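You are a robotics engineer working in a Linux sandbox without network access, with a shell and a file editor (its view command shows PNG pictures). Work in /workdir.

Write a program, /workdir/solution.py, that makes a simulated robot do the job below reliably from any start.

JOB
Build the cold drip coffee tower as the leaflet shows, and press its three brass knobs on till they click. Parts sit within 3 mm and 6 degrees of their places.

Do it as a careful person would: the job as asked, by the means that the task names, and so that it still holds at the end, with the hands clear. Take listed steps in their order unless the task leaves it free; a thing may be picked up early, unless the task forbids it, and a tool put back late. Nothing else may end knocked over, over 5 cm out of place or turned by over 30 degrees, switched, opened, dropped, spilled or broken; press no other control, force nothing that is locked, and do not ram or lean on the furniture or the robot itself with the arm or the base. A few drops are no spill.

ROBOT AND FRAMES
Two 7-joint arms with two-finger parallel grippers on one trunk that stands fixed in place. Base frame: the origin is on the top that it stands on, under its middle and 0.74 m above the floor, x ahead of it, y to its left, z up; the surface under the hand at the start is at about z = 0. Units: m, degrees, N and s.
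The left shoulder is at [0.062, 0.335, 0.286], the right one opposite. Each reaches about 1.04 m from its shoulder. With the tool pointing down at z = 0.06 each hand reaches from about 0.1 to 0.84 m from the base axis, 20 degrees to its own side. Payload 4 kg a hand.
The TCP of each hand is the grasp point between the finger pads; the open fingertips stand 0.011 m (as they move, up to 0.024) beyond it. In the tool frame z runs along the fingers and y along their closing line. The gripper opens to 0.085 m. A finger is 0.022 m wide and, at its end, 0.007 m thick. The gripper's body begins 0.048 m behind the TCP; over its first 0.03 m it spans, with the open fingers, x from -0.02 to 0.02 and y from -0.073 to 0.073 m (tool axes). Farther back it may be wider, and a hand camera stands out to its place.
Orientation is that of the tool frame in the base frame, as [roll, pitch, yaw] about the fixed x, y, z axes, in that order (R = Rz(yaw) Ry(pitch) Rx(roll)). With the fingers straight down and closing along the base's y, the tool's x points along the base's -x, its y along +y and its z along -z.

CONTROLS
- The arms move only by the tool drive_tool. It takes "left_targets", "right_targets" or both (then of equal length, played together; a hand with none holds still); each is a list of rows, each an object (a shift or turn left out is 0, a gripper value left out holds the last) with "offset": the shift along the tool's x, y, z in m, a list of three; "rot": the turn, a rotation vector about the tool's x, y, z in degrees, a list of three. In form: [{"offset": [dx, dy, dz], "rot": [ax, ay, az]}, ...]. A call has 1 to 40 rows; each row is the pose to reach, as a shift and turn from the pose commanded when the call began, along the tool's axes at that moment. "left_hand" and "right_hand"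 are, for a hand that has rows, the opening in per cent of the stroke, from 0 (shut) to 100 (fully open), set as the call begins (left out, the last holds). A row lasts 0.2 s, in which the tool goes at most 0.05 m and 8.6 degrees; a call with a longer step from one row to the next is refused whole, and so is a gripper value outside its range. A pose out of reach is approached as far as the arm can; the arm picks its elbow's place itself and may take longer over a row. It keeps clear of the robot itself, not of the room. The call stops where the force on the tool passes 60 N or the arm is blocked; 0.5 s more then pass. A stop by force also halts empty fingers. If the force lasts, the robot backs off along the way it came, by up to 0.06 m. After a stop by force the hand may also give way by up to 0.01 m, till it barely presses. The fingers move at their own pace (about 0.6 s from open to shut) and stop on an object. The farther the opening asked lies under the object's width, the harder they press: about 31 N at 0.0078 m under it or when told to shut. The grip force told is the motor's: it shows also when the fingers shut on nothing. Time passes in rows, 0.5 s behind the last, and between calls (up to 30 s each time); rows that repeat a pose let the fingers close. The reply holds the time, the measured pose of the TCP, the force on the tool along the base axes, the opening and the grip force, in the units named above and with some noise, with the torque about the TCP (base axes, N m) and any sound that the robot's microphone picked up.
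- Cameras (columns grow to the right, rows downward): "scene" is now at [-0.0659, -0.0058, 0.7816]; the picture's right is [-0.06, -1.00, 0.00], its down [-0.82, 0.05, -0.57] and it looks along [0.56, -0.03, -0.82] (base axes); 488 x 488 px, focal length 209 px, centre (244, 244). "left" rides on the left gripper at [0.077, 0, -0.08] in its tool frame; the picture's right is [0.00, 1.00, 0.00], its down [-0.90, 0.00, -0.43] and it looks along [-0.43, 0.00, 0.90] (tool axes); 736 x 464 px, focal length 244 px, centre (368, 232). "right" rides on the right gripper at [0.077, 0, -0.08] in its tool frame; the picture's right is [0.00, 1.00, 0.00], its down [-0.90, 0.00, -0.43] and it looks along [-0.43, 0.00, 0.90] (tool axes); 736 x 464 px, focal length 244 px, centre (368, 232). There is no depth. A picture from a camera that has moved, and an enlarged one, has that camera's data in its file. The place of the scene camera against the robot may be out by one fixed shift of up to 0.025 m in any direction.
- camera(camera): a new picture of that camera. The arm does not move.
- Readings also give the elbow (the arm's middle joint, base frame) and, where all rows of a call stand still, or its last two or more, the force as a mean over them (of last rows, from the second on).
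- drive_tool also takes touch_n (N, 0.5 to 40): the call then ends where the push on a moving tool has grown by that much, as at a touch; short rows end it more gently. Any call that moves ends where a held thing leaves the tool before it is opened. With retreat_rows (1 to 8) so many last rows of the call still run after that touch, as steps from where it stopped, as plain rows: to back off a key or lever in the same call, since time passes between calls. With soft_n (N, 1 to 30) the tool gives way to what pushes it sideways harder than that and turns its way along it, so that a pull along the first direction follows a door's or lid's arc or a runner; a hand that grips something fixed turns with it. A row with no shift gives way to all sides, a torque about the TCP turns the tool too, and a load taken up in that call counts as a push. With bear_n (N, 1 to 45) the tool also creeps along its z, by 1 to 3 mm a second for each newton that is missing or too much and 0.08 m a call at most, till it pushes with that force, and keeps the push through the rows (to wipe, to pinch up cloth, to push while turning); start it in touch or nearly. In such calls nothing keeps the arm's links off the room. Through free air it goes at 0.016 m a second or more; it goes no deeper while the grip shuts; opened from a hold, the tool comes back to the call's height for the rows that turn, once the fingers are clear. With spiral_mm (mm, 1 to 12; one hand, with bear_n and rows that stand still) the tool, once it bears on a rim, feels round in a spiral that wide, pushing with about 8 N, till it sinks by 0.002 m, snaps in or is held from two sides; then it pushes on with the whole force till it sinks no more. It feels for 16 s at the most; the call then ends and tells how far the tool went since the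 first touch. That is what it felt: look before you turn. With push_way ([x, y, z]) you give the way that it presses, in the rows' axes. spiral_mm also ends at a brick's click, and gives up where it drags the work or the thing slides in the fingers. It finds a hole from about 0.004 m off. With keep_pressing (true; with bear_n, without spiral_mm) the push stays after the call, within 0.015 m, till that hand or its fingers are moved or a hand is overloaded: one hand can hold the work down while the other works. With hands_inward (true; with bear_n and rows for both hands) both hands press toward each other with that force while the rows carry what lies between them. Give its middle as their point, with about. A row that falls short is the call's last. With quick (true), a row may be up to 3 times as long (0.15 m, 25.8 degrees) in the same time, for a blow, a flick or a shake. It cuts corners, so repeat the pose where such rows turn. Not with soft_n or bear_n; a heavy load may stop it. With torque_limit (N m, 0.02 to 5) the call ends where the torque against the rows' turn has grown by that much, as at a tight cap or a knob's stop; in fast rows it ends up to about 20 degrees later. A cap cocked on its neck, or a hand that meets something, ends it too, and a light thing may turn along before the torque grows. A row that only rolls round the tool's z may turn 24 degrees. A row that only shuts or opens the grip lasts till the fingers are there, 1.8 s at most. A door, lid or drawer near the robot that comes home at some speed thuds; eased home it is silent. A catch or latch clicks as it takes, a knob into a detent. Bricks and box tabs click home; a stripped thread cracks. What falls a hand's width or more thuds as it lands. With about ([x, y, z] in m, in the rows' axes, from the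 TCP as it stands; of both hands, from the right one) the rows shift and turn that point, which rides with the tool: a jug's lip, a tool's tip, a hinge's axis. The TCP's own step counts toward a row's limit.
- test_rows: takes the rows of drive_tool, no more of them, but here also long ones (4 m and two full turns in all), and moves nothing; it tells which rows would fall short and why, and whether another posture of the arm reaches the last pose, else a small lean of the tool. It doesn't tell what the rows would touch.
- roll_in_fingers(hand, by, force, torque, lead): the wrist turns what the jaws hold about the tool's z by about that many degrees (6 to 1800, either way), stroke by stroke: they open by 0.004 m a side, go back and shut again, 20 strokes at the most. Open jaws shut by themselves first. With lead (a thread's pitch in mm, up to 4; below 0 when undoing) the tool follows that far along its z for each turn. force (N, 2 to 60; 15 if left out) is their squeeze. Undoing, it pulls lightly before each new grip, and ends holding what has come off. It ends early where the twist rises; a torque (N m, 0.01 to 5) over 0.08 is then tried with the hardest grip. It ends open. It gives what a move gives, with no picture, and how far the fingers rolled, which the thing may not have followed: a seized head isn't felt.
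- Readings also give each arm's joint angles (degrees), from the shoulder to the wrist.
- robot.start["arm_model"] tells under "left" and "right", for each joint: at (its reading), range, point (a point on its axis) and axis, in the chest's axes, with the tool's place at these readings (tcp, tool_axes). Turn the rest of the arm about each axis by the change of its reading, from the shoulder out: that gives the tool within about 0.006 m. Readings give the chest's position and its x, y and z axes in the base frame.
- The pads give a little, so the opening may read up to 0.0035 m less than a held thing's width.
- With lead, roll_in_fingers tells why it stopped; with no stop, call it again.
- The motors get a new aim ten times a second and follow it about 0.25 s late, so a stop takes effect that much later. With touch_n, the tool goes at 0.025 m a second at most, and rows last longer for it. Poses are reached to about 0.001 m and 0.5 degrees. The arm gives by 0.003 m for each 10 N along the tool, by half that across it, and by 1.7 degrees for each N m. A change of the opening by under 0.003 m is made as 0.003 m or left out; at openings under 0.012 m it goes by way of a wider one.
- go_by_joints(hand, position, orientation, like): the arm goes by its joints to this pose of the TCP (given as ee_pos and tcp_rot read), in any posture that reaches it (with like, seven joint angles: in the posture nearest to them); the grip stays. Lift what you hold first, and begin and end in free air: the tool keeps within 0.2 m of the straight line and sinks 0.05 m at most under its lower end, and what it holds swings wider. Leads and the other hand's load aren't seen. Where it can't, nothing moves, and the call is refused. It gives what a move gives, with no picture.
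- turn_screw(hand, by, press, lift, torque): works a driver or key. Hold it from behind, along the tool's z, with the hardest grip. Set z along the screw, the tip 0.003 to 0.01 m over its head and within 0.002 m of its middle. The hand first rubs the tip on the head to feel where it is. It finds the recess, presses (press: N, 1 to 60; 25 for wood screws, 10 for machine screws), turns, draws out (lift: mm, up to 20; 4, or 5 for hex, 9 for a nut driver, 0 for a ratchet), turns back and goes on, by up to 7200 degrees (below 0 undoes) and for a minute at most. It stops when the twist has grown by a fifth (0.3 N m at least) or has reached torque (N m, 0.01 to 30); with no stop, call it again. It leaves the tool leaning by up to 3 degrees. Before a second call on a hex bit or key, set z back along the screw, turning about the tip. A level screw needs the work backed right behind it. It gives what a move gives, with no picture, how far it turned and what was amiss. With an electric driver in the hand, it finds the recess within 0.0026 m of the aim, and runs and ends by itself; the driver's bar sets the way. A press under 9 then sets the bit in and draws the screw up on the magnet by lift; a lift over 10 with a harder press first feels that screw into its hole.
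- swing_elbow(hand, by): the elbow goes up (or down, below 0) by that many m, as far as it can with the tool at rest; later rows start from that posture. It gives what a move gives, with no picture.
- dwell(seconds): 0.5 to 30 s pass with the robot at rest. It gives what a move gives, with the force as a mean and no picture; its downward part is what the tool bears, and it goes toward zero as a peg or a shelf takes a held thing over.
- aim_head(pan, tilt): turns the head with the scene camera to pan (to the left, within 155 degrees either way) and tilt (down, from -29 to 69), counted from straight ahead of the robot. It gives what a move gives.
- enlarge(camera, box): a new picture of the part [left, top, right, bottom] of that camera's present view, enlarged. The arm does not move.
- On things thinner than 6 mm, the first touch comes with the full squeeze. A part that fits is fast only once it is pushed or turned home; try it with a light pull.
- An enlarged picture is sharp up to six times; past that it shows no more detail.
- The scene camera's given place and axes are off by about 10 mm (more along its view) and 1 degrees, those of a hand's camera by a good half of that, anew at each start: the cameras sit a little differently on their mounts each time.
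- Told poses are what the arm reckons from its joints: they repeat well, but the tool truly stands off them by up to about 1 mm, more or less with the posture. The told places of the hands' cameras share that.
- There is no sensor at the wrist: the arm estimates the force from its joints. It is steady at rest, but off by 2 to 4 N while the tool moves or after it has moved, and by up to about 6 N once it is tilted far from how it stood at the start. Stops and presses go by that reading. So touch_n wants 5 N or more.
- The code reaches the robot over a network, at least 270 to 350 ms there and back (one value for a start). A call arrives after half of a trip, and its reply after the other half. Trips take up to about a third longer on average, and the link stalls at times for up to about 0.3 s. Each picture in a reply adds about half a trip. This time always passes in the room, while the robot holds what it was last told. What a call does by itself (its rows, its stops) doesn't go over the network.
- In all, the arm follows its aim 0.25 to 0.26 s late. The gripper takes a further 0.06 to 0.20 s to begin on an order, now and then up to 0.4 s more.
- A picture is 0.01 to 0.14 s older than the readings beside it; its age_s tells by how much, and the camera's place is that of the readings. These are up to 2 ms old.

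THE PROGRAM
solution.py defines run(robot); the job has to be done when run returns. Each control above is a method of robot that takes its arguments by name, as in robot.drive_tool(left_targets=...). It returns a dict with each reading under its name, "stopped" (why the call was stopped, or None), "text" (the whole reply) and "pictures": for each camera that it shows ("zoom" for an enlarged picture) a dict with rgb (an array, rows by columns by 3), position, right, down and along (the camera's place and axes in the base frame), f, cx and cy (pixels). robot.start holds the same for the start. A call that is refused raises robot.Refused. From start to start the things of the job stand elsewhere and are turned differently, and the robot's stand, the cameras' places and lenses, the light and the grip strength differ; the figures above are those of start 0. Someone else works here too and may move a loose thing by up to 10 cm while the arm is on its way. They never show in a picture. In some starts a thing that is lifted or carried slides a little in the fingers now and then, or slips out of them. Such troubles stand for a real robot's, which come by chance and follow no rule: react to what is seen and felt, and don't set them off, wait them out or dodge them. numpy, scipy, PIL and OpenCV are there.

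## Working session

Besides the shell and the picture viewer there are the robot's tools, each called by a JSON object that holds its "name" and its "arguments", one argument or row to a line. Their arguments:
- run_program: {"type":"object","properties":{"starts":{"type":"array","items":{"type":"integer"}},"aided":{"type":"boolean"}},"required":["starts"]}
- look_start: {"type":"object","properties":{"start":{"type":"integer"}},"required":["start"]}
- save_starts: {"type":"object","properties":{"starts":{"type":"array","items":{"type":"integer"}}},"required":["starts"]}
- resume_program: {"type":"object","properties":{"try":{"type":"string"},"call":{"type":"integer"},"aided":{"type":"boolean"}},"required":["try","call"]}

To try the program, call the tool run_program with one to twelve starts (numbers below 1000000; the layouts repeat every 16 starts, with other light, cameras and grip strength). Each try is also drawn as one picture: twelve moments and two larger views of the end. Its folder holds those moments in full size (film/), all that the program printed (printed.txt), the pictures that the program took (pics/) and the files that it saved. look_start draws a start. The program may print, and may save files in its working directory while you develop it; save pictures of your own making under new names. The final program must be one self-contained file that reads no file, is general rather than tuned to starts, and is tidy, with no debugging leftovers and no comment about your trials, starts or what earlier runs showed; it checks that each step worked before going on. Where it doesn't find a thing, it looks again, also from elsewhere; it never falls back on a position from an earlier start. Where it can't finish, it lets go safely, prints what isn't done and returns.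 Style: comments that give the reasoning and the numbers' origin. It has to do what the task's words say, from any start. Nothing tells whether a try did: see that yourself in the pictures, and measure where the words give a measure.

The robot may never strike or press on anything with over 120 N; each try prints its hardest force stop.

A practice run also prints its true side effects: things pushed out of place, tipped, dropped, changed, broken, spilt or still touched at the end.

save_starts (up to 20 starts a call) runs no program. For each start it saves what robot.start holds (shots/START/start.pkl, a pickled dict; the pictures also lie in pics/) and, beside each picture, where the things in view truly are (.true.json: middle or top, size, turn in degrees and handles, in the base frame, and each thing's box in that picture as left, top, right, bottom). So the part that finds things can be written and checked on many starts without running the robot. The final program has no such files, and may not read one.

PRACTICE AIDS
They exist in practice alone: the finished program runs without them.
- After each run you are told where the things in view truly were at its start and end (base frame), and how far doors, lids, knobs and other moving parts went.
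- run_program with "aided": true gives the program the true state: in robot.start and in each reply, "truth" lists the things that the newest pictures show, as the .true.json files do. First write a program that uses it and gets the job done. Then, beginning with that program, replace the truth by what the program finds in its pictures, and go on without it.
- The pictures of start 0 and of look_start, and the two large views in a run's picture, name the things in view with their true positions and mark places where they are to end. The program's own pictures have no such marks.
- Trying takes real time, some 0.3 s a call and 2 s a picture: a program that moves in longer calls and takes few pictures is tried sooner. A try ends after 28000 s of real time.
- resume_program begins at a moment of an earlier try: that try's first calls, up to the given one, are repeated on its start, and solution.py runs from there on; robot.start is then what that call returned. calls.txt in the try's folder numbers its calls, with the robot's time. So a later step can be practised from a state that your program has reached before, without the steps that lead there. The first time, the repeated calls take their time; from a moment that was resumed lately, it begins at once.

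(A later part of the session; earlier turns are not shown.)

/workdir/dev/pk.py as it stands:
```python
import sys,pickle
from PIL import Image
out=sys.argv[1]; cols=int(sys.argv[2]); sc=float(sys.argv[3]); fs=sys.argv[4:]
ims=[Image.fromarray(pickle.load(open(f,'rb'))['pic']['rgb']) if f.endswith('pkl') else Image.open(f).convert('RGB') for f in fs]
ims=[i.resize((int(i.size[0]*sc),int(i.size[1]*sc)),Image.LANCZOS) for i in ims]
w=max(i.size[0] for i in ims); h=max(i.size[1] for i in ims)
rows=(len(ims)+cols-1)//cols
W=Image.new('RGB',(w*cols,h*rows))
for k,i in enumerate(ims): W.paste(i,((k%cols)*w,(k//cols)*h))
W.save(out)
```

{"name": "resume_program", "arguments": {
  "try": "008_start16",
  "call": 22,
  "aided": true
}}

```text
start 16: the program ran to its end; ended at 156 s after 60 calls; force stops 0; side effects: none; picture: runs/009_start16/film.png
truly, at the start (base frame, m): long post middle [0.626, -0.364, 0.071], turned 135.0 degrees; short post middle [0.322, -0.06, 0.061], turned 135.0 degrees; long post middle [0.587, -0.325, 0.071], turned 135.0 degrees; short post middle [0.283, -0.021, 0.061], turned 135.0 degrees; long post middle [0.548, -0.286, 0.071], turned 135.0 degrees; short post middle [0.244, 0.018, 0.061], turned 135.0 degrees; tower shelf middle [0.755, -0.334, 0.027], turned 135.0 degrees; tower shelf middle [0.271, 0.151, 0.027], turned 135.0 degrees; coffee beaker middle [0.454, -0.278, 0.047], turned -99.0 degrees; amber grounds cup middle [0.59, -0.242, 0.039], turned 109.0 degrees; spreader sieve middle [0.656, -0.028, 0.037], turned 55.0 degrees; blue water bowl middle [0.481, 0.064, 0.046], turned 135.0 degrees; valve needle middle [0.407, -0.003, 0.045], turned 135.0 degrees; bowl lid middle [0.463, 0.163, 0.022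], turned 111.0 degrees; brass knob middle [0.404, 0.044, 0.018], turned -45.0 degrees; brass knob middle [0.342, -0.098, 0.018], turned 107.0 degrees
truly, at the end (base frame, m): long post middle [0.546, -0.13, 0.091], turned 135.0 degrees; short post middle [0.322, -0.06, 0.061], turned 135.0 degrees; long post middle [0.478, -0.062, 0.091], turned 135.0 degrees; short post middle [0.283, -0.021, 0.061], turned 135.0 degrees; long post middle [0.477, -0.132, 0.091], turned 135.0 degrees; short post middle [0.244, 0.018, 0.061], turned 135.0 degrees; tower shelf middle [0.755, -0.334, 0.027], turned 135.0 degrees; tower shelf middle [0.271, 0.151, 0.027], turned 135.0 degrees; coffee beaker middle [0.454, -0.278, 0.047], turned -99.0 degrees; amber grounds cup middle [0.59, -0.242, 0.039], turned 109.0 degrees; spreader sieve middle [0.656, -0.028, 0.037], turned 55.0 degrees; blue water bowl middle [0.481, 0.064, 0.046], turned 135.0 degrees; valve needle middle [0.407, -0.003, 0.045], turned 135.0 degrees; bowl lid middle [0.463, 0.163, 0.022], turned 111.0 degrees; brass knob middle [0.404, 0.044, 0.018], turned -45.0 degrees; brass knob middle [0.342, -0.098, 0.018], turned 107.0 degrees
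```

```bash
cd /workdir; cut -c1-330 runs/009_start16/log.txt; python3 dev/pk.py pics/m1.png 3 0.85 runs/009_start16/{grip,hand,after}?.pkl
```

```text
 [ 0.42 -0.05  0.3 ] err [-0.6  0.1  0.8] [-0.03  0.09 -0.3 ] F [-0.7, 0.9, -1.5] w 0.0853 0.0 None 2.2 []
 [ 0.42 -0.05  0.3 ] err [-0.4  0.   0.6] [-0.07  0.19 -0.2 ] F [0.1, 0.9, -1.2] w 0.0853 0.0 None 1.1 []
 [ 0.421 -0.05   0.3  ] err [-0.5  0.1  0.3] [-0.16  0.15 -0.2 ] F [0.0, 1.8, -1.4] w 0.0853 0.1 None 1.2 []
 [ 0.422 -0.05   0.3  ] err [-1.5  0.2  0.3] [-0.16  0.15 -0.2 ] F [0.0, 1.7, -1.4] w 0.0853 0.0 None 1.0 []
 [ 0.423 -0.05   0.3  ] err [-1.   0.3  0.8] [-0.16  0.15 -0.2 ] F [0.4, 0.9, -1.4] w 0.0853 0.1 None 1.1 []
 [ 0.422 -0.05   0.3  ] err [-0.9  0.2  0.4] [-0.07  0.19 -0.2 ] F [0.1, 0.8, -1.1] w 0.0853 0.1 None 1.1 []
 [ 0.421 -0.05   0.3  ] err [-0.8  0.2  0.4] [-0.07  0.19 -0.2 ] F [-0.2, -0.1, -0.9] w 0.0853 0.1 None 1.1 []
 [ 0.42 -0.05  0.3 ] err [-0.9  0.2  0.5] [-0.07  0.19 -0.2 ] F [-1.0, -0.1, -1.3] w 0.0853 0.1 None 1.0 []
 [ 0.42 -0.05  0.25] err [-1.4  0.5  0.4] [-0.2   0.25 -0.2 ] F [0.8, 0.2, -0.9] w 0.0853 0.1 None 1.3 []
 [ 0.42 -0.05  0.25] err [-1.1  0.2  0.9] [-0.16  0.15 -0.2 ] F [1.0, 0.1, -0.8] w 0.0853 0.1 None 1.7 []
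 [ 0.42 -0.05  0.3 ] err [-0.7  0.2  1.2] [-0.03  0.09 -0.2 ] F [0.4, 0.1, -3.3] w 0.0853 0.0 None 2.1 []
 [0.42 0.   0.25] err [-0.3  0.5  0. ] [-0.3  0.2 -0.2] F [0.4, 1.1, -2.0] w 0.0853 0.0 None 1.4 []
move left [0.3  0.5  0.33] -> [0.3004, 0.4995, 0.3302] [179.7, 0.3, -149.8] F [0.0, 1.5, 1.1] w 0.0853 q [-101.7, 37.7, -111.5, 102.8, 35.1, 92.4, 136.7] None t 59.0
joints left [0.2973, 0.2125, 0.3867] [179.6, 55.1, 119.4] [-53.2, -19.5, -6.4, 131.5, -53.5, 91.2, -61.4] None 70.1
 [0.42 0.   0.25] err [-0.7  0.1  0.8] [-0.29  0.3  -0.2 ] F [0.9, 1.2, -1.6] w 0.0853 0.0 None 2.2 []
 [0.42 0.   0.25] err [-0.5  0.1  0.5] [ 0.09  0.05 -0.2 ] F [0.2, -0.1, -0.6] w 0.0853 0.0 None 4.7 []
 [0.42 0.   0.25] err [-0.4  0.1  0.3] [ 0.09  0.05 -0.2 ] F [0.1, 0.0, -0.5] w 0.0296 0.2 None 2.5 []
 [0.42 0.   0.3 ] err [-1.6  0.2  0.7] [ 0.09  0.05 -0.2 ] F [-0.3, -0.7, -1.0] w 0.0296 0.1 None 1.9 []
 [ 0.548 -0.286  0.3  ] err [-1.3  0.9  1.1] [-0.14  0.28 -0.2 ] F [0.3, -0.4, -1.9] w 0.0357 0.1 None 3.3 []
down [ 0.548 -0.286  0.112] err [-1.7 -0.4  1. ] [-0.14  0.28 -0.2 ] F [1.0, 1.2, -1.9] w 0.0357 0.0 None 2.8 []
shut [ 0.548 -0.286  0.112] err [-1.7 -0.3  0.9] [-0.14  0.28 -0.2 ] F [1.2, 1.4, -1.9] w 0.016 38.6 None 2.0 []
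lift [ 0.548 -0.286  0.27 ] err [-1.9 -0.5  0.7] [-0.14  0.28 -0.2 ] F [0.6, -0.9, -3.3] w 0.016 38.9 None 1.8 []
 [ 0.4761 -0.1318  0.27  ] err [-1.2  0.5  0.3] [-0.21  0.21 -0.2 ] F [0.2, -0.5, -1.7] w 0.016 38.8 None 1.9 []
 [ 0.4761 -0.1318  0.177 ] err [-1.3 -0.2  0.7] [-0.14  0.28 -0.2 ] F [0.0, 0.0, -2.0] w 0.016 38.6 None 1.7 []
shot hand0 [ 0.5295 -0.1862  0.2584] 0.048
near [ 0.4761 -0.1318  0.15  ] err [-1.4  0.1  0.9] [-0.14  0.28 -0.2 ] F [0.0, 0.9, -1.6] w 0.016 39.2 None 1.6 []
insert [ 0.4761 -0.1318  0.129 ] err [-0.8  0.2  4. ] [ 0.    0.28 -0.2 ] F [0.1, 0.2, 3.3] w 0.016 38.9 None 3.1 []
[{'name': 'long post', 'centre': [0.626, -0.364, 0.071], 'size': [0.016, 0.016, 0.125], 'yaw': 135.0, 'tilt': 0, 'foot_top_z': [0.008, 0.133]}, {'name': 'long post', 'centre': [0.587, -0.325, 0.071], 'size': [0.016, 0.016, 0.125], 'yaw': 135.0, 'tilt': 0, 'foot_top_z': [0.008, 0.133]}, {'name': 'long post', 'centre': [0.477, -0.
open [ 0.4761 -0.1318  0.129 ] err [-0.8  0.3  4. ] [ 0.    0.28 -0.2 ] F [0.6, -0.6, -2.2] w 0.0357 0.0 None 2.1 []
up [ 0.4761 -0.1318  0.2   ] err [-1.1  0.1  0.6] [ 0.    0.14 -0.3 ] F [1.4, 0.1, -3.2] w 0.0357 0.1 None 1.3 []
shot after0 [ 0.5295 -0.1864  0.2812] 0.02
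[{'name': 'long post', 'centre': [0.626, -0.364, 0.071], 'size': [0.016, 0.016, 0.125], 'yaw': 135.0, 'tilt': 0, 'foot_top_z': [0.008, 0.133]}, {'name': 'long post', 'centre': [0.587, -0.325, 0.071], 'size': [0.016, 0.016, 0.125], 'yaw': 135.0, 'tilt': 0, 'foot_top_z': [0.008, 0.133]}, {'name': 'long post', 'centre': [0.477, -0.
 [ 0.4761 -0.1318  0.3   ] err [-0.8 -0.1  1.5] [ 0.    0.14 -0.2 ] F [0.6, -0.2, -1.3] w 0.0357 0.1 None 2.0 []
 [ 0.587 -0.325  0.3  ] err [-1.3  1.1  1.5] [-0.07  0.21 -0.2 ] F [0.5, -0.1, -2.6] w 0.0357 0.0 None 2.9 []
down [ 0.587 -0.325  0.112] err [-2.  -0.2  0.8] [ 0.    0.28 -0.2 ] F [0.4, 0.1, -1.7] w 0.0357 0.1 None 2.8 []
shut [ 0.587 -0.325  0.112] err [-2.   0.   0.8] [ 0.    0.28 -0.2 ] F [0.7, 0.3, -1.6] w 0.016 38.6 None 2.1 []
lift [ 0.587 -0.325  0.27 ] err [-1.5  0.3  0.9] [ 0.    0.28 -0.2 ] F [1.1, 0.4, -1.4] w 0.016 38.4 None 1.6 []
 [ 0.4761 -0.0611  0.27  ] err [-0.7  0.2  0.4] [-0.14  0.28 -0.3 ] F [-0.2, 0.4, -3.1] w 0.016 38.2 None 2.5 []
 [ 0.4761 -0.0611  0.177 ] err [-1.6 -0.2  0.2] [-0.07  0.21 -0.2 ] F [-0.2, -0.2, -1.1] w 0.016 38.9 None 1.7 []
shot hand1 [ 0.529  -0.1157  0.2581] 0.029
near [ 0.4761 -0.0611  0.15  ] err [-0.7  0.3  0.7] [-0.07  0.21 -0.2 ] F [-0.8, 0.1, -2.9] w 0.016 38.7 None 1.7 []
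insert [ 0.4761 -0.0611  0.129 ] err [-0.3  0.1  3.8] [-0.07 -0.07 -0.2 ] F [1.2, -0.1, 4.3] w 0.016 38.6 None 3.1 []
[{'name': 'long post', 'centre': [0.626, -0.364, 0.071], 'size': [0.016, 0.016, 0.125], 'yaw': 135.0, 'tilt': 0, 'foot_top_z': [0.008, 0.133]}, {'name': 'long post', 'centre': [0.477, -0.062, 0.091], 'size': [0.016, 0.016, 0.125], 'yaw': 135.0, 'tilt': 1, 'foot_top_z': [0.028, 0.153]}, {'name': 'long post', 'centre': [0.477, -0.
open [ 0.4761 -0.0611  0.129 ] err [-0.5  0.1  3.7] [-0.07 -0.07 -0.2 ] F [1.1, -0.1, -1.2] w 0.0357 0.1 None 2.1 []
up [ 0.4761 -0.0611  0.2   ] err [-1.   0.4  0.5] [-0.14  0.   -0.2 ] F [-0.2, 0.2, -1.6] w 0.0357 0.2 None 2.0 []
shot after1 [ 0.5295 -0.1148  0.2807] 0.047
[{'name': 'long post', 'centre': [0.626, -0.364, 0.071], 'size': [0.016, 0.016, 0.125], 'yaw': 135.0, 'tilt': 0, 'foot_top_z': [0.008, 0.133]}, {'name': 'long post', 'centre': [0.478, -0.062, 0.091], 'size': [0.016, 0.016, 0.125], 'yaw': 135.0, 'tilt': 0, 'foot_top_z': [0.028, 0.153]}, {'name': 'long post', 'centre': [0.477, -0.
 [ 0.4761 -0.0611  0.3   ] err [-0.6  0.1  0.4] [-0.14  0.   -0.2 ] F [0.1, -0.4, -1.7] w 0.0357 0.1 None 2.3 []
 [ 0.626 -0.364  0.3  ] err [-1.2 -0.3 -1. ] [ 0.    0.14 -0.2 ] F [-0.1, 0.7, -1.6] w 0.0357 0.1 None 2.7 []
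down [ 0.626 -0.364  0.112] err [-1.8 -0.3  0.9] [-0.21  0.07 -0.2 ] F [0.4, 0.7, -1.7] w 0.0357 0.1 None 2.9 []
shut [ 0.626 -0.364  0.112] err [-1.7 -0.3  1.4] [-0.14  0.   -0.2 ] F [0.9, 0.8, -1.5] w 0.016 38.9 None 2.0 []
lift [ 0.626 -0.364  0.27 ] err [-1.7  0.   1.3] [-0.14  0.14 -0.2 ] F [0.5, 1.1, -3.4] w 0.016 38.4 None 1.7 []
 [ 0.5425 -0.1276  0.27  ] err [-1.3  0.2  0.5] [-0.28  0.   -0.2 ] F [0.1, -0.5, -1.9] w 0.016 39.1 None 2.2 []
 [ 0.5425 -0.1276  0.177 ] err [-0.9 -0.7  0.5] [-0.14  0.   -0.2 ] F [0.2, 0.5, -1.5] w 0.016 39.0 None 1.7 []
shot hand2 [ 0.5958 -0.1823  0.2582] 0.027
near [ 0.5425 -0.1276  0.15  ] err [-1.1 -0.1  0.5] [-0.14  0.   -0.2 ] F [0.0, 0.6, -2.4] w 0.016 38.6 None 1.6 []
insert [ 0.5425 -0.1276  0.129 ] err [-0.6  0.6 19. ] [-0.21  0.07 -0.2 ] F [-0.4, -0.4, -1.1] w 0.016 39.1 stopped in row 6 (right hand): the force on the tool changed by as much as was asked; the commanded pose now lies on the row's line, as far along as the tool got 2.0 ["stopped in row 6 (right hand): the force on the tool c
spiral [ 0.5419 -0.127   0.148 ] err [  2.   -3.7 -15. ] [ 0.78 -0.92 -0.3 ] F [0.1, -0.6, -1.4] w 0.016 38.7 stopped in row 5 (right hand): it sank and bears again, or is held from two sides; the commanded pose is now the measured one 5.7 ['the right tool went since the first touch: [0.0022, -0.0034, -0.0152]', 'stopped in row 
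[{'name': 'long post', 'centre': [0.545, -0.131, 0.091], 'size': [0.016, 0.016, 0.125], 'yaw': 135.0, 'tilt': 1, 'foot_top_z': [0.028, 0.153]}, {'name': 'long post', 'centre': [0.478, -0.062, 0.091], 'size': [0.016, 0.016, 0.125], 'yaw': 135.0, 'tilt': 0, 'foot_top_z': [0.028, 0.153]}, {'name': 'long post', 'centre': [0.477, -0.
open [ 0.5439 -0.1307  0.133 ] err [0.1 0.2 0. ] [-0.07  0.07 -0.  ] F [0.2, -0.4, -1.6] w 0.0357 0.1 None 1.9 []
up [ 0.5439 -0.1307  0.2   ] err [0.  0.8 0.1] [0. 0. 0.] F [0.3, 0.3, -2.4] w 0.0357 0.0 None 1.4 []
shot after2 [ 0.5967 -0.1854  0.2805] 0.021
[{'name': 'long post', 'centre': [0.546, -0.13, 0.091], 'size': [0.016, 0.016, 0.125], 'yaw': 135.0, 'tilt': 0, 'foot_top_z': [0.028, 0.153]}, {'name': 'long post', 'centre': [0.478, -0.062, 0.091], 'size': [0.016, 0.016, 0.125], 'yaw': 135.0, 'tilt': 0, 'foot_top_z': [0.028, 0.153]}, {'name': 'long post', 'centre': [0.477, -0.1
```

View /workdir/pics/m1.png

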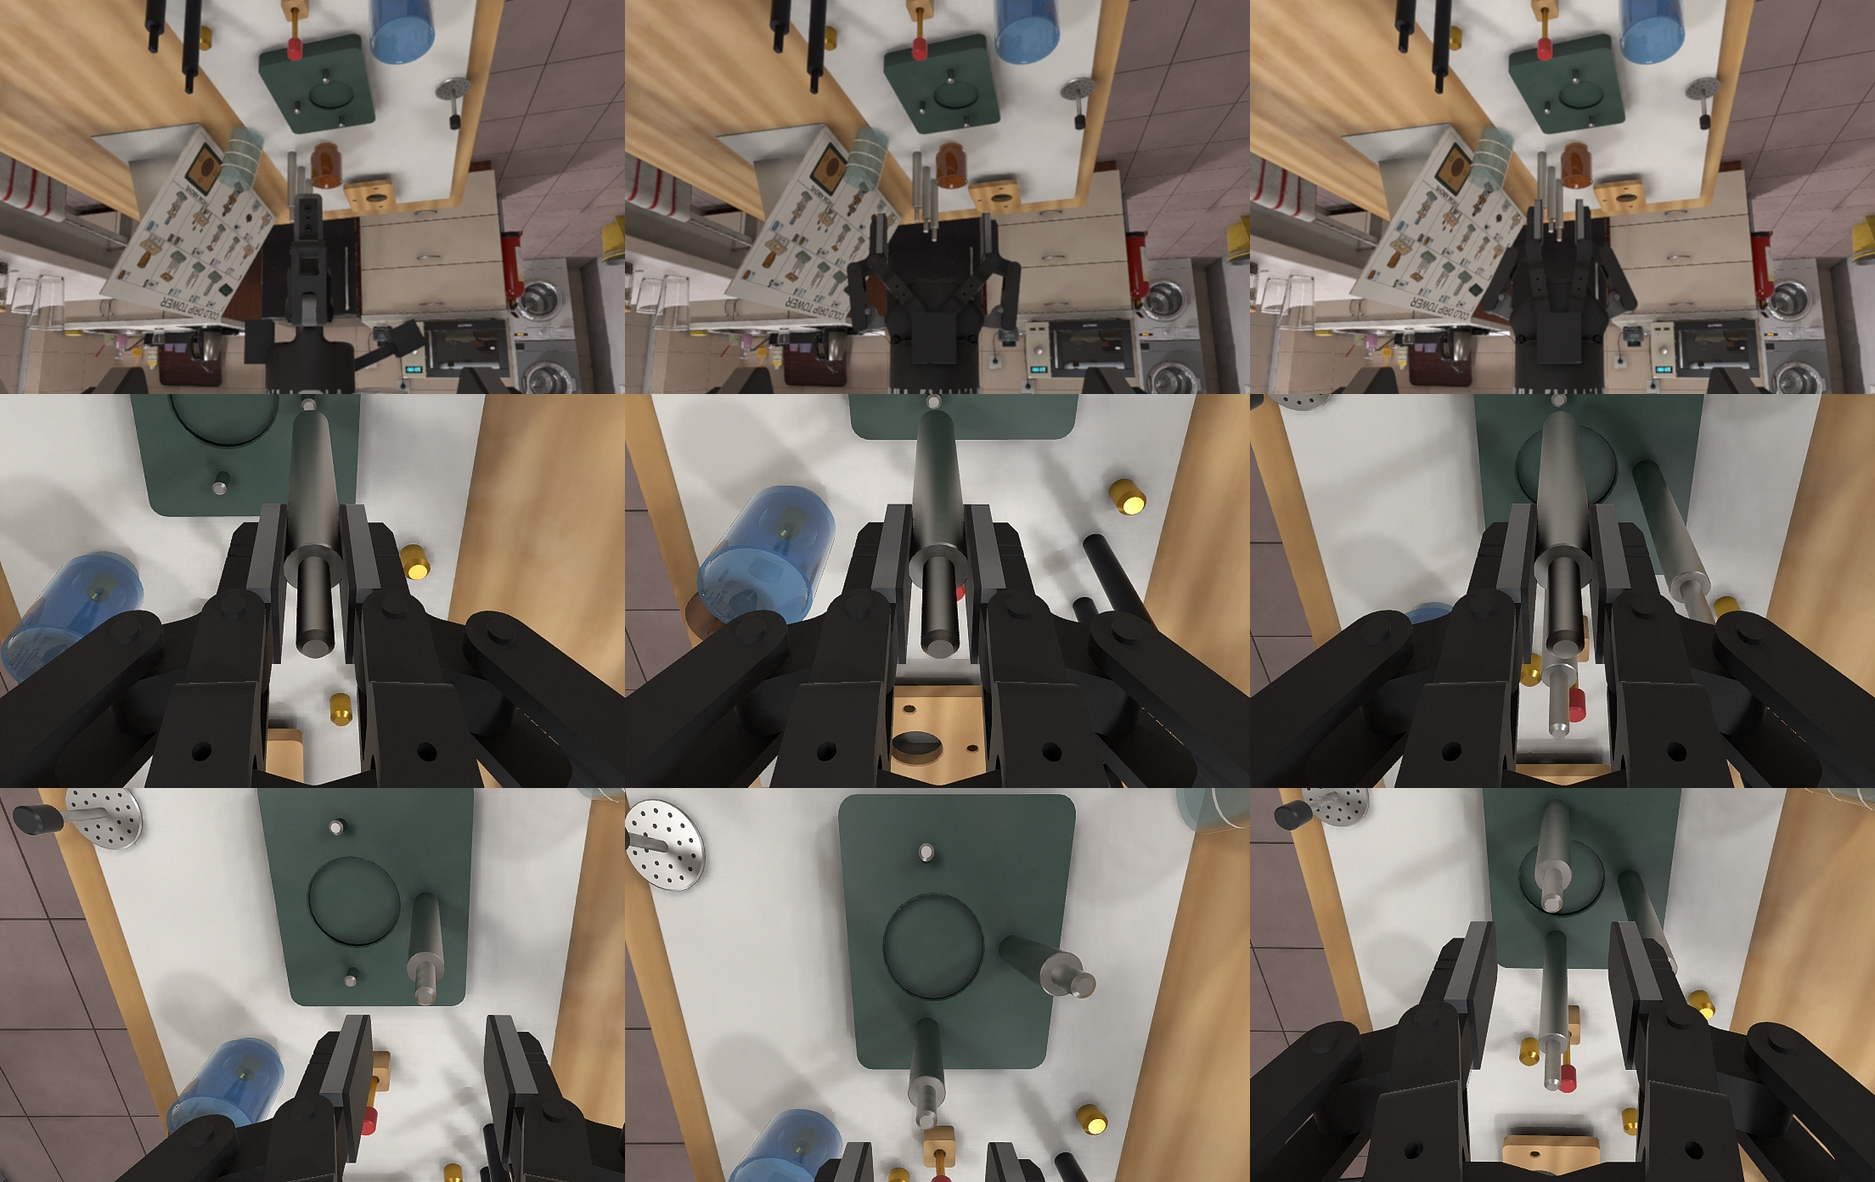

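```bash
cd /workdir; ls; ls dev runs shots | head -80; cat dev/base.py
```

```text
dev
pics
runs
shots
solution.py
src
start0
tab.py
dev:
H.pkl
base.py
cal0.py
cal1.py
dims.py
e1.py
e2.py
e3.py
e4.py
mont.py
pk.py
v0.py

runs:
002_start1
003_start0
004_start0
005_start0
006_start0
007_start0
007_start14
007_start2
007_start6
008_start1
008_start10
008_start11
008_start15
008_start16
008_start22
008_start3
008_start30
008_start4
008_start5
008_start7
008_start8
009_start16

shots:
0
1
10
11
12
13
14
15
2
3
4
5
6
7
8
9
import numpy as np, cv2, json, pickle, os, time
from scipy.spatial.transform import Rotation as Rot
def Rrpy(r): return Rot.from_euler('xyz', r, degrees=True).as_matrix()
def rpy(R): return Rot.from_matrix(R).as_euler('xyz', degrees=True).tolist()
def Rdown(yaw):
    # yaw: direction (deg) in which the camera looks (= -tool x)
    return Rot.from_euler('z', yaw, degrees=True).as_matrix() @ np.diag([-1., 1, -1])
def log(*a):
    with open('log.txt','a') as f: print(*a,file=f)
class D:
    def __init__(s, robot):
        s.r = robot; s.last = robot.start; s.n = 0
    def pose(s, h):
        return np.array(s.last[h+'_ee_pos'], float), Rrpy(s.last[h+'_tcp_rot'])
    def rows(s, h, p, R, step=0.04, astep=7.5, hold=0):
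        p0, R0 = s.pose(h)
        d = R0.T @ (np.array(p) - p0); rv = Rot.from_matrix(R0.T @ R).as_rotvec(degrees=True)
        n = max(1, int(np.ceil(max(np.linalg.norm(d)/step, np.linalg.norm(rv)/astep))))
        rows = [dict(offset=(d*i/n).tolist(), rot=(rv*i/n).tolist()) for i in range(1, n+1)]
        return rows + [rows[-1]]*hold
    def move(s, h, p, R=None, grip=None, step=0.04, astep=7.5, hold=0, **kw):
        if R is None: R = s.pose(h)[1]
        rows = s.rows(h, p, R, step, astep, hold)
        kw[h+'_targets'] = rows
        if grip is not None: kw[h+'_hand'] = grip
        s.last = s.r.drive_tool(**kw)
        log('move', h, np.round(p, 4), '->', s.last[h+'_ee_pos'], s.last[h+'_tcp_rot'], 'F', s.last[h+'_wrist_force'], 'w', s.last[h+'_width'], 'q', s.last[h+'_joint angles'], s.last['stopped'], 't', s.last['time_s'])
        return s.last
    def joints(s, h, p, R, like=None):
        kw = {} if like is None else dict(like=like)
        s.last = s.r.go_by_joints(hand=h, position=list(map(float, p)), orientation=rpy(R), **kw)
        log('joints', h, s.last[h+'_ee_pos'], s.last[h+'_tcp_rot'], s.last[h+'_joint angles'], s.last['stopped'], s.last['time_s'])
    def ik(s, h, p, R, q0):
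        m = s.r.start['arm_model'][h] if 'arm_model' in s.r.start else None
        return ik(m, p, R, q0)
    def zoom(s, cam, P, half=None, z=6):
        pic = s.pic[cam]
        v = np.array(P) - pic['position']
        u = pic['cx'] + pic['f']*(v@pic['right'])/(v@pic['along']); w = pic['cy'] + pic['f']*(v@pic['down'])/(v@pic['along'])
        H, W = pic['rgb'].shape[:2]
        a, b = W/z/2, H/z/2
        u = min(max(u, a), W-a); w = min(max(w, b), H-b)
        return s.r.enlarge(camera=cam, box=[int(u-a), int(w-b), int(u-a)+int(2*a+.5), int(w-b)+int(2*b+.5)])['pictures']['zoom']
    def cam(s, cam):
        if not hasattr(s, 'pic'): s.pic = {}
        r = s.r.camera(camera=cam); s.pic[cam] = r['pictures'][cam]
        return s.pic[cam]
    def keep(s, name, pic, h):
        pickle.dump(dict(pic=pic, p=s.pose(h)[0], R=s.pose(h)[1], q=s.last[h+'_joint angles'], w=s.last[h+'_width']), open(name+'.pkl', 'wb'))
        cv2.imwrite(name+'.png', pic['rgb'][:, :, ::-1])
def fk(m, q):
    R = np.eye(3); t = np.zeros(3); ax=[]; pt=[]
    for a, c, d in zip(m['axis'], m['point'], np.radians(np.array(q) - m['at'])):
        a = np.array(a)/np.linalg.norm(a); c = np.array(c)
        ax.append(R@a); pt.append(R@c+t)
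        Q = Rot.from_rotvec(a*d).as_matrix()
        t = t + R@(c - Q@c); R = R@Q
    off = np.array([0,0,0.2858])
    return R@np.array(m['tcp'])+t+off, R@np.array(m['tool_axes']).T, np.array(ax), np.array(pt)+off
def ik(m, p, R, q0):
    q = np.array(q0, float); rg = np.array(m['range'])
    for i in range(200):
        pp, RR, ax, pt = fk(m, q)
        e = np.r_[np.array(p)-pp, 0.3*Rot.from_matrix(R@RR.T).as_rotvec()]
        if np.linalg.norm(e) < 1e-4: break
        J = np.vstack([np.cross(ax, pp-pt).T, 0.3*ax.T])
        dq = J.T@np.linalg.solve(J@J.T+1e-4*np.eye(6), e)
        dq *= min(1, 0.2/np.abs(dq).max())
        q = np.clip(q+np.degrees(dq), rg[:,0]+2, rg[:,1]-2)
    return q, np.linalg.norm(e)
CAMP = np.array([0.077, 0, -0.08])
def view(P, dist, yaw, tilt, up=0):
    # tool pose with camera axis (raised by up deg) through P; tilt = tool tilt towards looking direction
    R = Rdown(yaw) @ Rot.from_euler('y', -tilt, degrees=True).as_matrix()
    a = np.radians(25.5-up)
    al = R @ np.array([-np.sin(a), 0, np.cos(a)])
    return np.array(P) - dist*al - R@CAMP, R

MR = np.array([[0,-0.9029,-0.4299],[1,0,0],[0,-0.4299,0.9029]])
def shot(d, name, P=None, z=1, box=None, h='right'):
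    if box is None:
        p, R = d.pose(h)
        v = (R@MR).T @ (np.array(P) - p - R@CAMP)
        u = 368+244.2*v[0]/v[2]; w = 232+244.2*v[1]/v[2]
        a, b = 368/z, 232/z
        u = min(max(u, a), 736-a); w = min(max(w, b), 464-b)
        box = [int(u-a), int(w-b), int(u-a)+int(2*a+.5), int(w-b)+int(2*b+.5)]
    r = d.r.enlarge(camera=h, box=box)
    pic = r['pictures']['zoom']
    pickle.dump(dict(pic=pic, p=d.pose(h)[0], R=d.pose(h)[1], q=d.last[h+'_joint angles'], w=d.last[h+'_width'], truth=r.get('truth')), open(name+'.pkl', 'wb'))
    log('shot', name, pic['position'], pic['age_s'])
    return r
class Tr(D):
    def __init__(s, robot):
        D.__init__(s, robot); s.cmd = s.pose('right')
    def go(s, p, R=None, step=0.04, astep=7.5, hold=0, grip=None, tag='', **kw):
        p0, R0 = s.cmd
        if R is None: R = R0
        d = R0.T @ (np.array(p) - p0); rv = Rot.from_matrix(R0.T @ R).as_rotvec(degrees=True)
        n = max(1, int(np.ceil(max(np.linalg.norm(d)/step, np.linalg.norm(rv)/astep))))
        rows = [dict(offset=(d*i/n).tolist(), rot=(rv*i/n).tolist()) for i in range(1, n+1)]
        if grip is not None: kw['right_hand'] = grip
        t0 = s.last['time_s']
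        s.last = s.r.drive_tool(right_targets=rows+[rows[-1]]*hold, **kw)
        s.cmd = (np.array(p, float), R)
        pm, Rm = s.pose('right')
        log(tag, np.round(p,4), 'err', ((pm-p)*1000).round(1), Rot.from_matrix(Rm@R.T).as_rotvec(degrees=True).round(2), 'F', s.last['right_wrist_force'], 'w', s.last['right_width'], s.last['right_grip_force'], s.last['stopped'], round(s.last['time_s']-t0,1), [l for l in s.last['text'].split('\n') if not l.startswith(('left','right','chest','head','time','truth'))])
        if s.last['stopped']: s.cmd = (pm, R)
        return s.last
```

View /workdir/start0/pics/000_scene.png

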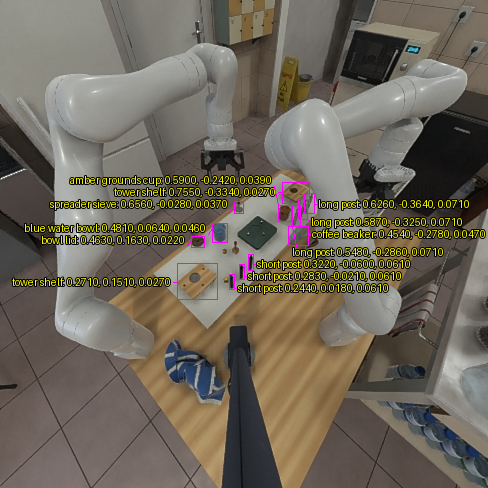

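```bash
cd /workdir; cat dev/pk.py; cat dev/v0.py; cat tab.py; ls runs/008_start16 runs/007_start0 runs/009_start16 runs/006_start0
```

```text
import sys,pickle
from PIL import Image
out=sys.argv[1]; cols=int(sys.argv[2]); sc=float(sys.argv[3]); fs=sys.argv[4:]
ims=[Image.fromarray(pickle.load(open(f,'rb'))['pic']['rgb']) if f.endswith('pkl') else Image.open(f).convert('RGB') for f in fs]
ims=[i.resize((int(i.size[0]*sc),int(i.size[1]*sc)),Image.LANCZOS) for i in ims]
w=max(i.size[0] for i in ims); h=max(i.size[1] for i in ims)
rows=(len(ims)+cols-1)//cols
W=Image.new('RGB',(w*cols,h*rows))
for k,i in enumerate(ims): W.paste(i,((k%cols)*w,(k//cols)*h))
W.save(out)
# scratch fitter with free dimensions (development only)
import numpy as np, cv2, pickle, glob
from scipy.spatial.transform import Rotation as Rot
from scipy.optimize import least_squares
from scipy.ndimage import map_coordinates
def rv(v): return Rot.from_rotvec(v).as_matrix()
class V:
    def __init__(s, pic):
        s.pic=pic; s.rgb=pic['rgb']; s.C0=np.array(pic['position'],float)
        u,_,vt=np.linalg.svd(np.array([pic['right'],pic['down'],pic['along']]).T); s.R0=u@vt
        s.f=pic['f']; s.c=np.array([pic['cx'],pic['cy']])-0.5
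        s.im=cv2.GaussianBlur(s.rgb.astype(np.float32),(0,0),0.8)
        s.set(np.zeros(6))
    def set(s,h): s.C=s.C0+s.R0@h[:3]; s.R=s.R0@rv(h[3:])
    def proj(s,P):
        q=(P-s.C)@s.R; return s.f*q[...,:2]/q[...,2:]+s.c
def ring(x,y,z,r,n=40):
    a=(np.arange(n)+.5)*2*np.pi/n
    return np.c_[x+r*np.cos(a),y+r*np.sin(a),np.full(n,z)],np.c_[-np.sin(a),np.cos(a),np.zeros(n)]
def line(a,b,n=20):
    a=np.array(a,float);b=np.array(b,float);t=(np.arange(n)+.5)[:,None]/n
    return a+t*(b-a),np.tile((b-a)/np.linalg.norm(b-a),(n,1))
def wall(x,y,z0,z1,r,C,n=14):
    d=C[:2]-[x,y]; D=np.linalg.norm(d); a0=np.arctan2(d[1],d[0]); da=np.arccos(min(r/D,1))
    L=[line([x+r*np.cos(a0+k*da),y+r*np.sin(a0+k*da),z0],[x+r*np.cos(a0+k*da),y+r*np.sin(a0+k*da),z1],n) for k in(-1,1)]
    return np.vstack([l[0] for l in L]),np.vstack([l[1] for l in L])
def rrect(w,y0,y1,c,z):
    L=[line([-w+c,y0,z],[w-c,y0,z]),line([-w+c,y1,z],[w-c,y1,z]),line([-w,y0+c,z],[-w,y1-c,z]),line([w,y0+c,z],[w,y1-c,z])]
    P,T=ring(0,0,z,c,16); P=P+np.c_[np.sign(P[:,0])*(w-c),np.where(P[:,1]>0,y1-c,y0+c),np.zeros(16)]
    L.append((P,T))
    return np.vstack([l[0] for l in L]),np.vstack([l[1] for l in L])
def visible(P,C,inside):
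    d=C-P; d/=np.linalg.norm(d,axis=1)[:,None]
    t=np.r_[np.arange(0.6,10,0.6),np.arange(10,130,2.)]
    return ~inside(P[:,None]+t[None,:,None]*d[:,None]).any(1)
def search(v,p,n,rng,sig):
    t=np.arange(-rng,rng+.01,0.5)
    q=(p[:,None]+t[None,:,None]*n[:,None]).astype(np.float32)
    pr=cv2.remap(v.im,q[...,0],q[...,1],cv2.INTER_LINEAR,borderMode=cv2.BORDER_REPLICATE)
    g=np.linalg.norm(pr[:,2:]-pr[:,:-2],axis=2); t=t[1:-1]
    pk=np.zeros_like(g); pk[:,1:-1]=(g[:,1:-1]>=g[:,2:])&(g[:,1:-1]>g[:,:-2])
    sc=pk*g/(g+15)*np.exp(-t**2/2/sig**2); k=sc.argmax(1).clip(1,len(t)-2); i=np.arange(len(p))
    a,b,c=g[i,k-1],g[i,k],g[i,k+1]
    d=t[k]+0.25*(a-c)/np.minimum(a-2*b+c,-1e-6)
    H,W=v.im.shape[:2]
    ok=(sc.max(1)>0)&(b>4)&(p[:,0]>3)&(p[:,0]<W-4)&(p[:,1]>3)&(p[:,1]<H-4)
    return d,ok*b/(b+15)
def solve(x0,build,prior,sigs=(8,5,3,2,1.5,1.2,1.2),verbose=False):
    # build(x, vis) -> list of (view, h, P, T, mask)
    x=np.array(x0,float)
    for sg in sigs:
        M=[]
        for v,h,P,T,m in build(x,True):
            v.set(h); p=v.proj(P); t=v.proj(P+T*1e-4)-p; n=np.c_[-t[:,1],t[:,0]]; n/=np.linalg.norm(n,axis=1)[:,None]+1e-12
            d,w=search(v,p,n,max(3*sg,4),sg); M.append((p+d[:,None]*n,n,np.sqrt(w*m)))
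        def res(x):
            r=[]
            for (v,h,P,T,_),(q,n,w) in zip(build(x,False),M):
                v.set(h); r.append((((v.proj(P)-q)*n).sum(1)*w)[w>0])
            return np.concatenate(r)
        for it in range(3):
            r=res(x); pr=prior(x); J=[];Jp=[]
            for k in range(len(x)):
                y=x.copy(); y[k]+=1e-4; J.append((res(y)-r)/1e-4); Jp.append((prior(y)-pr)/1e-4)
            J=np.array(J).T; Jp=np.array(Jp).T; w=1/(1+(r/(0.4*sg))**2)
            x=x-np.linalg.solve(J.T@(J*w[:,None])+Jp.T@Jp+1e-9*np.eye(len(x)),J.T@(r*w)+Jp.T@pr)
        if verbose: print(sg,np.median(np.abs(r)),len(r))
    return x,np.median(np.abs(r))
def draw(v,h,P,m,sc=1):
    v.set(h); im=cv2.resize(v.rgb,None,fx=sc,fy=sc,interpolation=cv2.INTER_CUBIC)
    for p in v.proj(P[m]): cv2.circle(im,tuple(int(round(c)) for c in (p+.5)*sc-.5),1,(255,0,255),-1)
    return im
def save(name,ims,cols):
    while len(ims)%cols: ims.append(ims[0]*0)
    cv2.imwrite(name,np.vstack([np.hstack(ims[i:i+cols]) for i in range(0,len(ims),cols)])[:,:,::-1])
def load(f): return pickle.load(open(f,'rb'))
import json,pickle,sys
import numpy as np
for s in range(16):
    seen={}
    for c in ['scene','left','right']:
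        for t in json.load(open(f'shots/{s}/pics/000_{c}.true.json'))['things']:
            seen[(t['name'],tuple(t['centre']))]=t
    d=pickle.load(open(f'shots/{s}/start.pkl','rb'))
    print('---',s,d['left_ee_pos'],d['right_ee_pos'],d['head pan, tilt'],d['chest position'], 'f',[d['pictures'][c]['f'] for c in ['scene','left','right']], d['pictures']['scene']['position'])
    for k in sorted(seen):
        t=seen[k]
        print('  ',t['name'],t['centre'],t['size'],t['yaw'],t['tilt'],{a:b for a,b in t.items() if a not in('name','centre','size','yaw','tilt','box','foot_top_z')})
runs/006_start0:
base_a.pkl
base_a.png
base_a_z.pkl
base_a_z.png
base_b.pkl
base_b.png
base_b_z.pkl
base_b_z.png
bowl_a.pkl
bowl_a.png
bowl_a_z.pkl
bowl_a_z.png
bowl_b.pkl
bowl_b.png
bowl_b_z.pkl
bowl_b_z.png
calls.txt
film
film.png
lid.pkl
lid.png
lid_z.pkl
lid_z.png
needle.pkl
needle.png
needle_z.pkl
needle_z.png
pics
printed.txt
shelf_a.pkl
shelf_a.png
shelf_a_z.pkl
shelf_a_z.png
shelf_b.pkl
shelf_b.png
shelf_b_z.pkl
shelf_b_z.png
solution.py

runs/007_start0:
cal0.pkl
cal1.pkl
cal2.pkl
cal3.pkl
cal4.pkl
calls.txt
film
film.png
fingers.pkl
log.txt
part00.pkl
part01.pkl
part02.pkl
part03.pkl
part04.pkl
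part05.pkl
part06.pkl
part07.pkl
part08.pkl
part09.pkl
part10.pkl
part11.pkl
part12.pkl
part13.pkl
part14.pkl
part15.pkl
pics
printed.txt
solution.py
survey0.pkl
survey1.pkl
survey2.pkl

runs/008_start16:
cal0.pkl
cal1.pkl
cal2.pkl
calls.txt
film
film.png
log.txt
pics
printed.txt
scene.pkl
solution.py
survey0.pkl
survey1.pkl
survey2.pkl
survey3.pkl
survey4.pkl
survey5.pkl

runs/009_start16:
after0.pkl
after1.pkl
after2.pkl
calls.txt
film
film.png
grip0.pkl
grip1.pkl
grip2.pkl
hand0.pkl
hand1.pkl
hand2.pkl
log.txt
pics
printed.txt
solution.py
```

```bash
cd /workdir; export OMP_NUM_THREADS=1; python dev/pk.py pics/m1.png 2 1 runs/008_start16/survey*.pkl; echo ok
```

```text
ok
```

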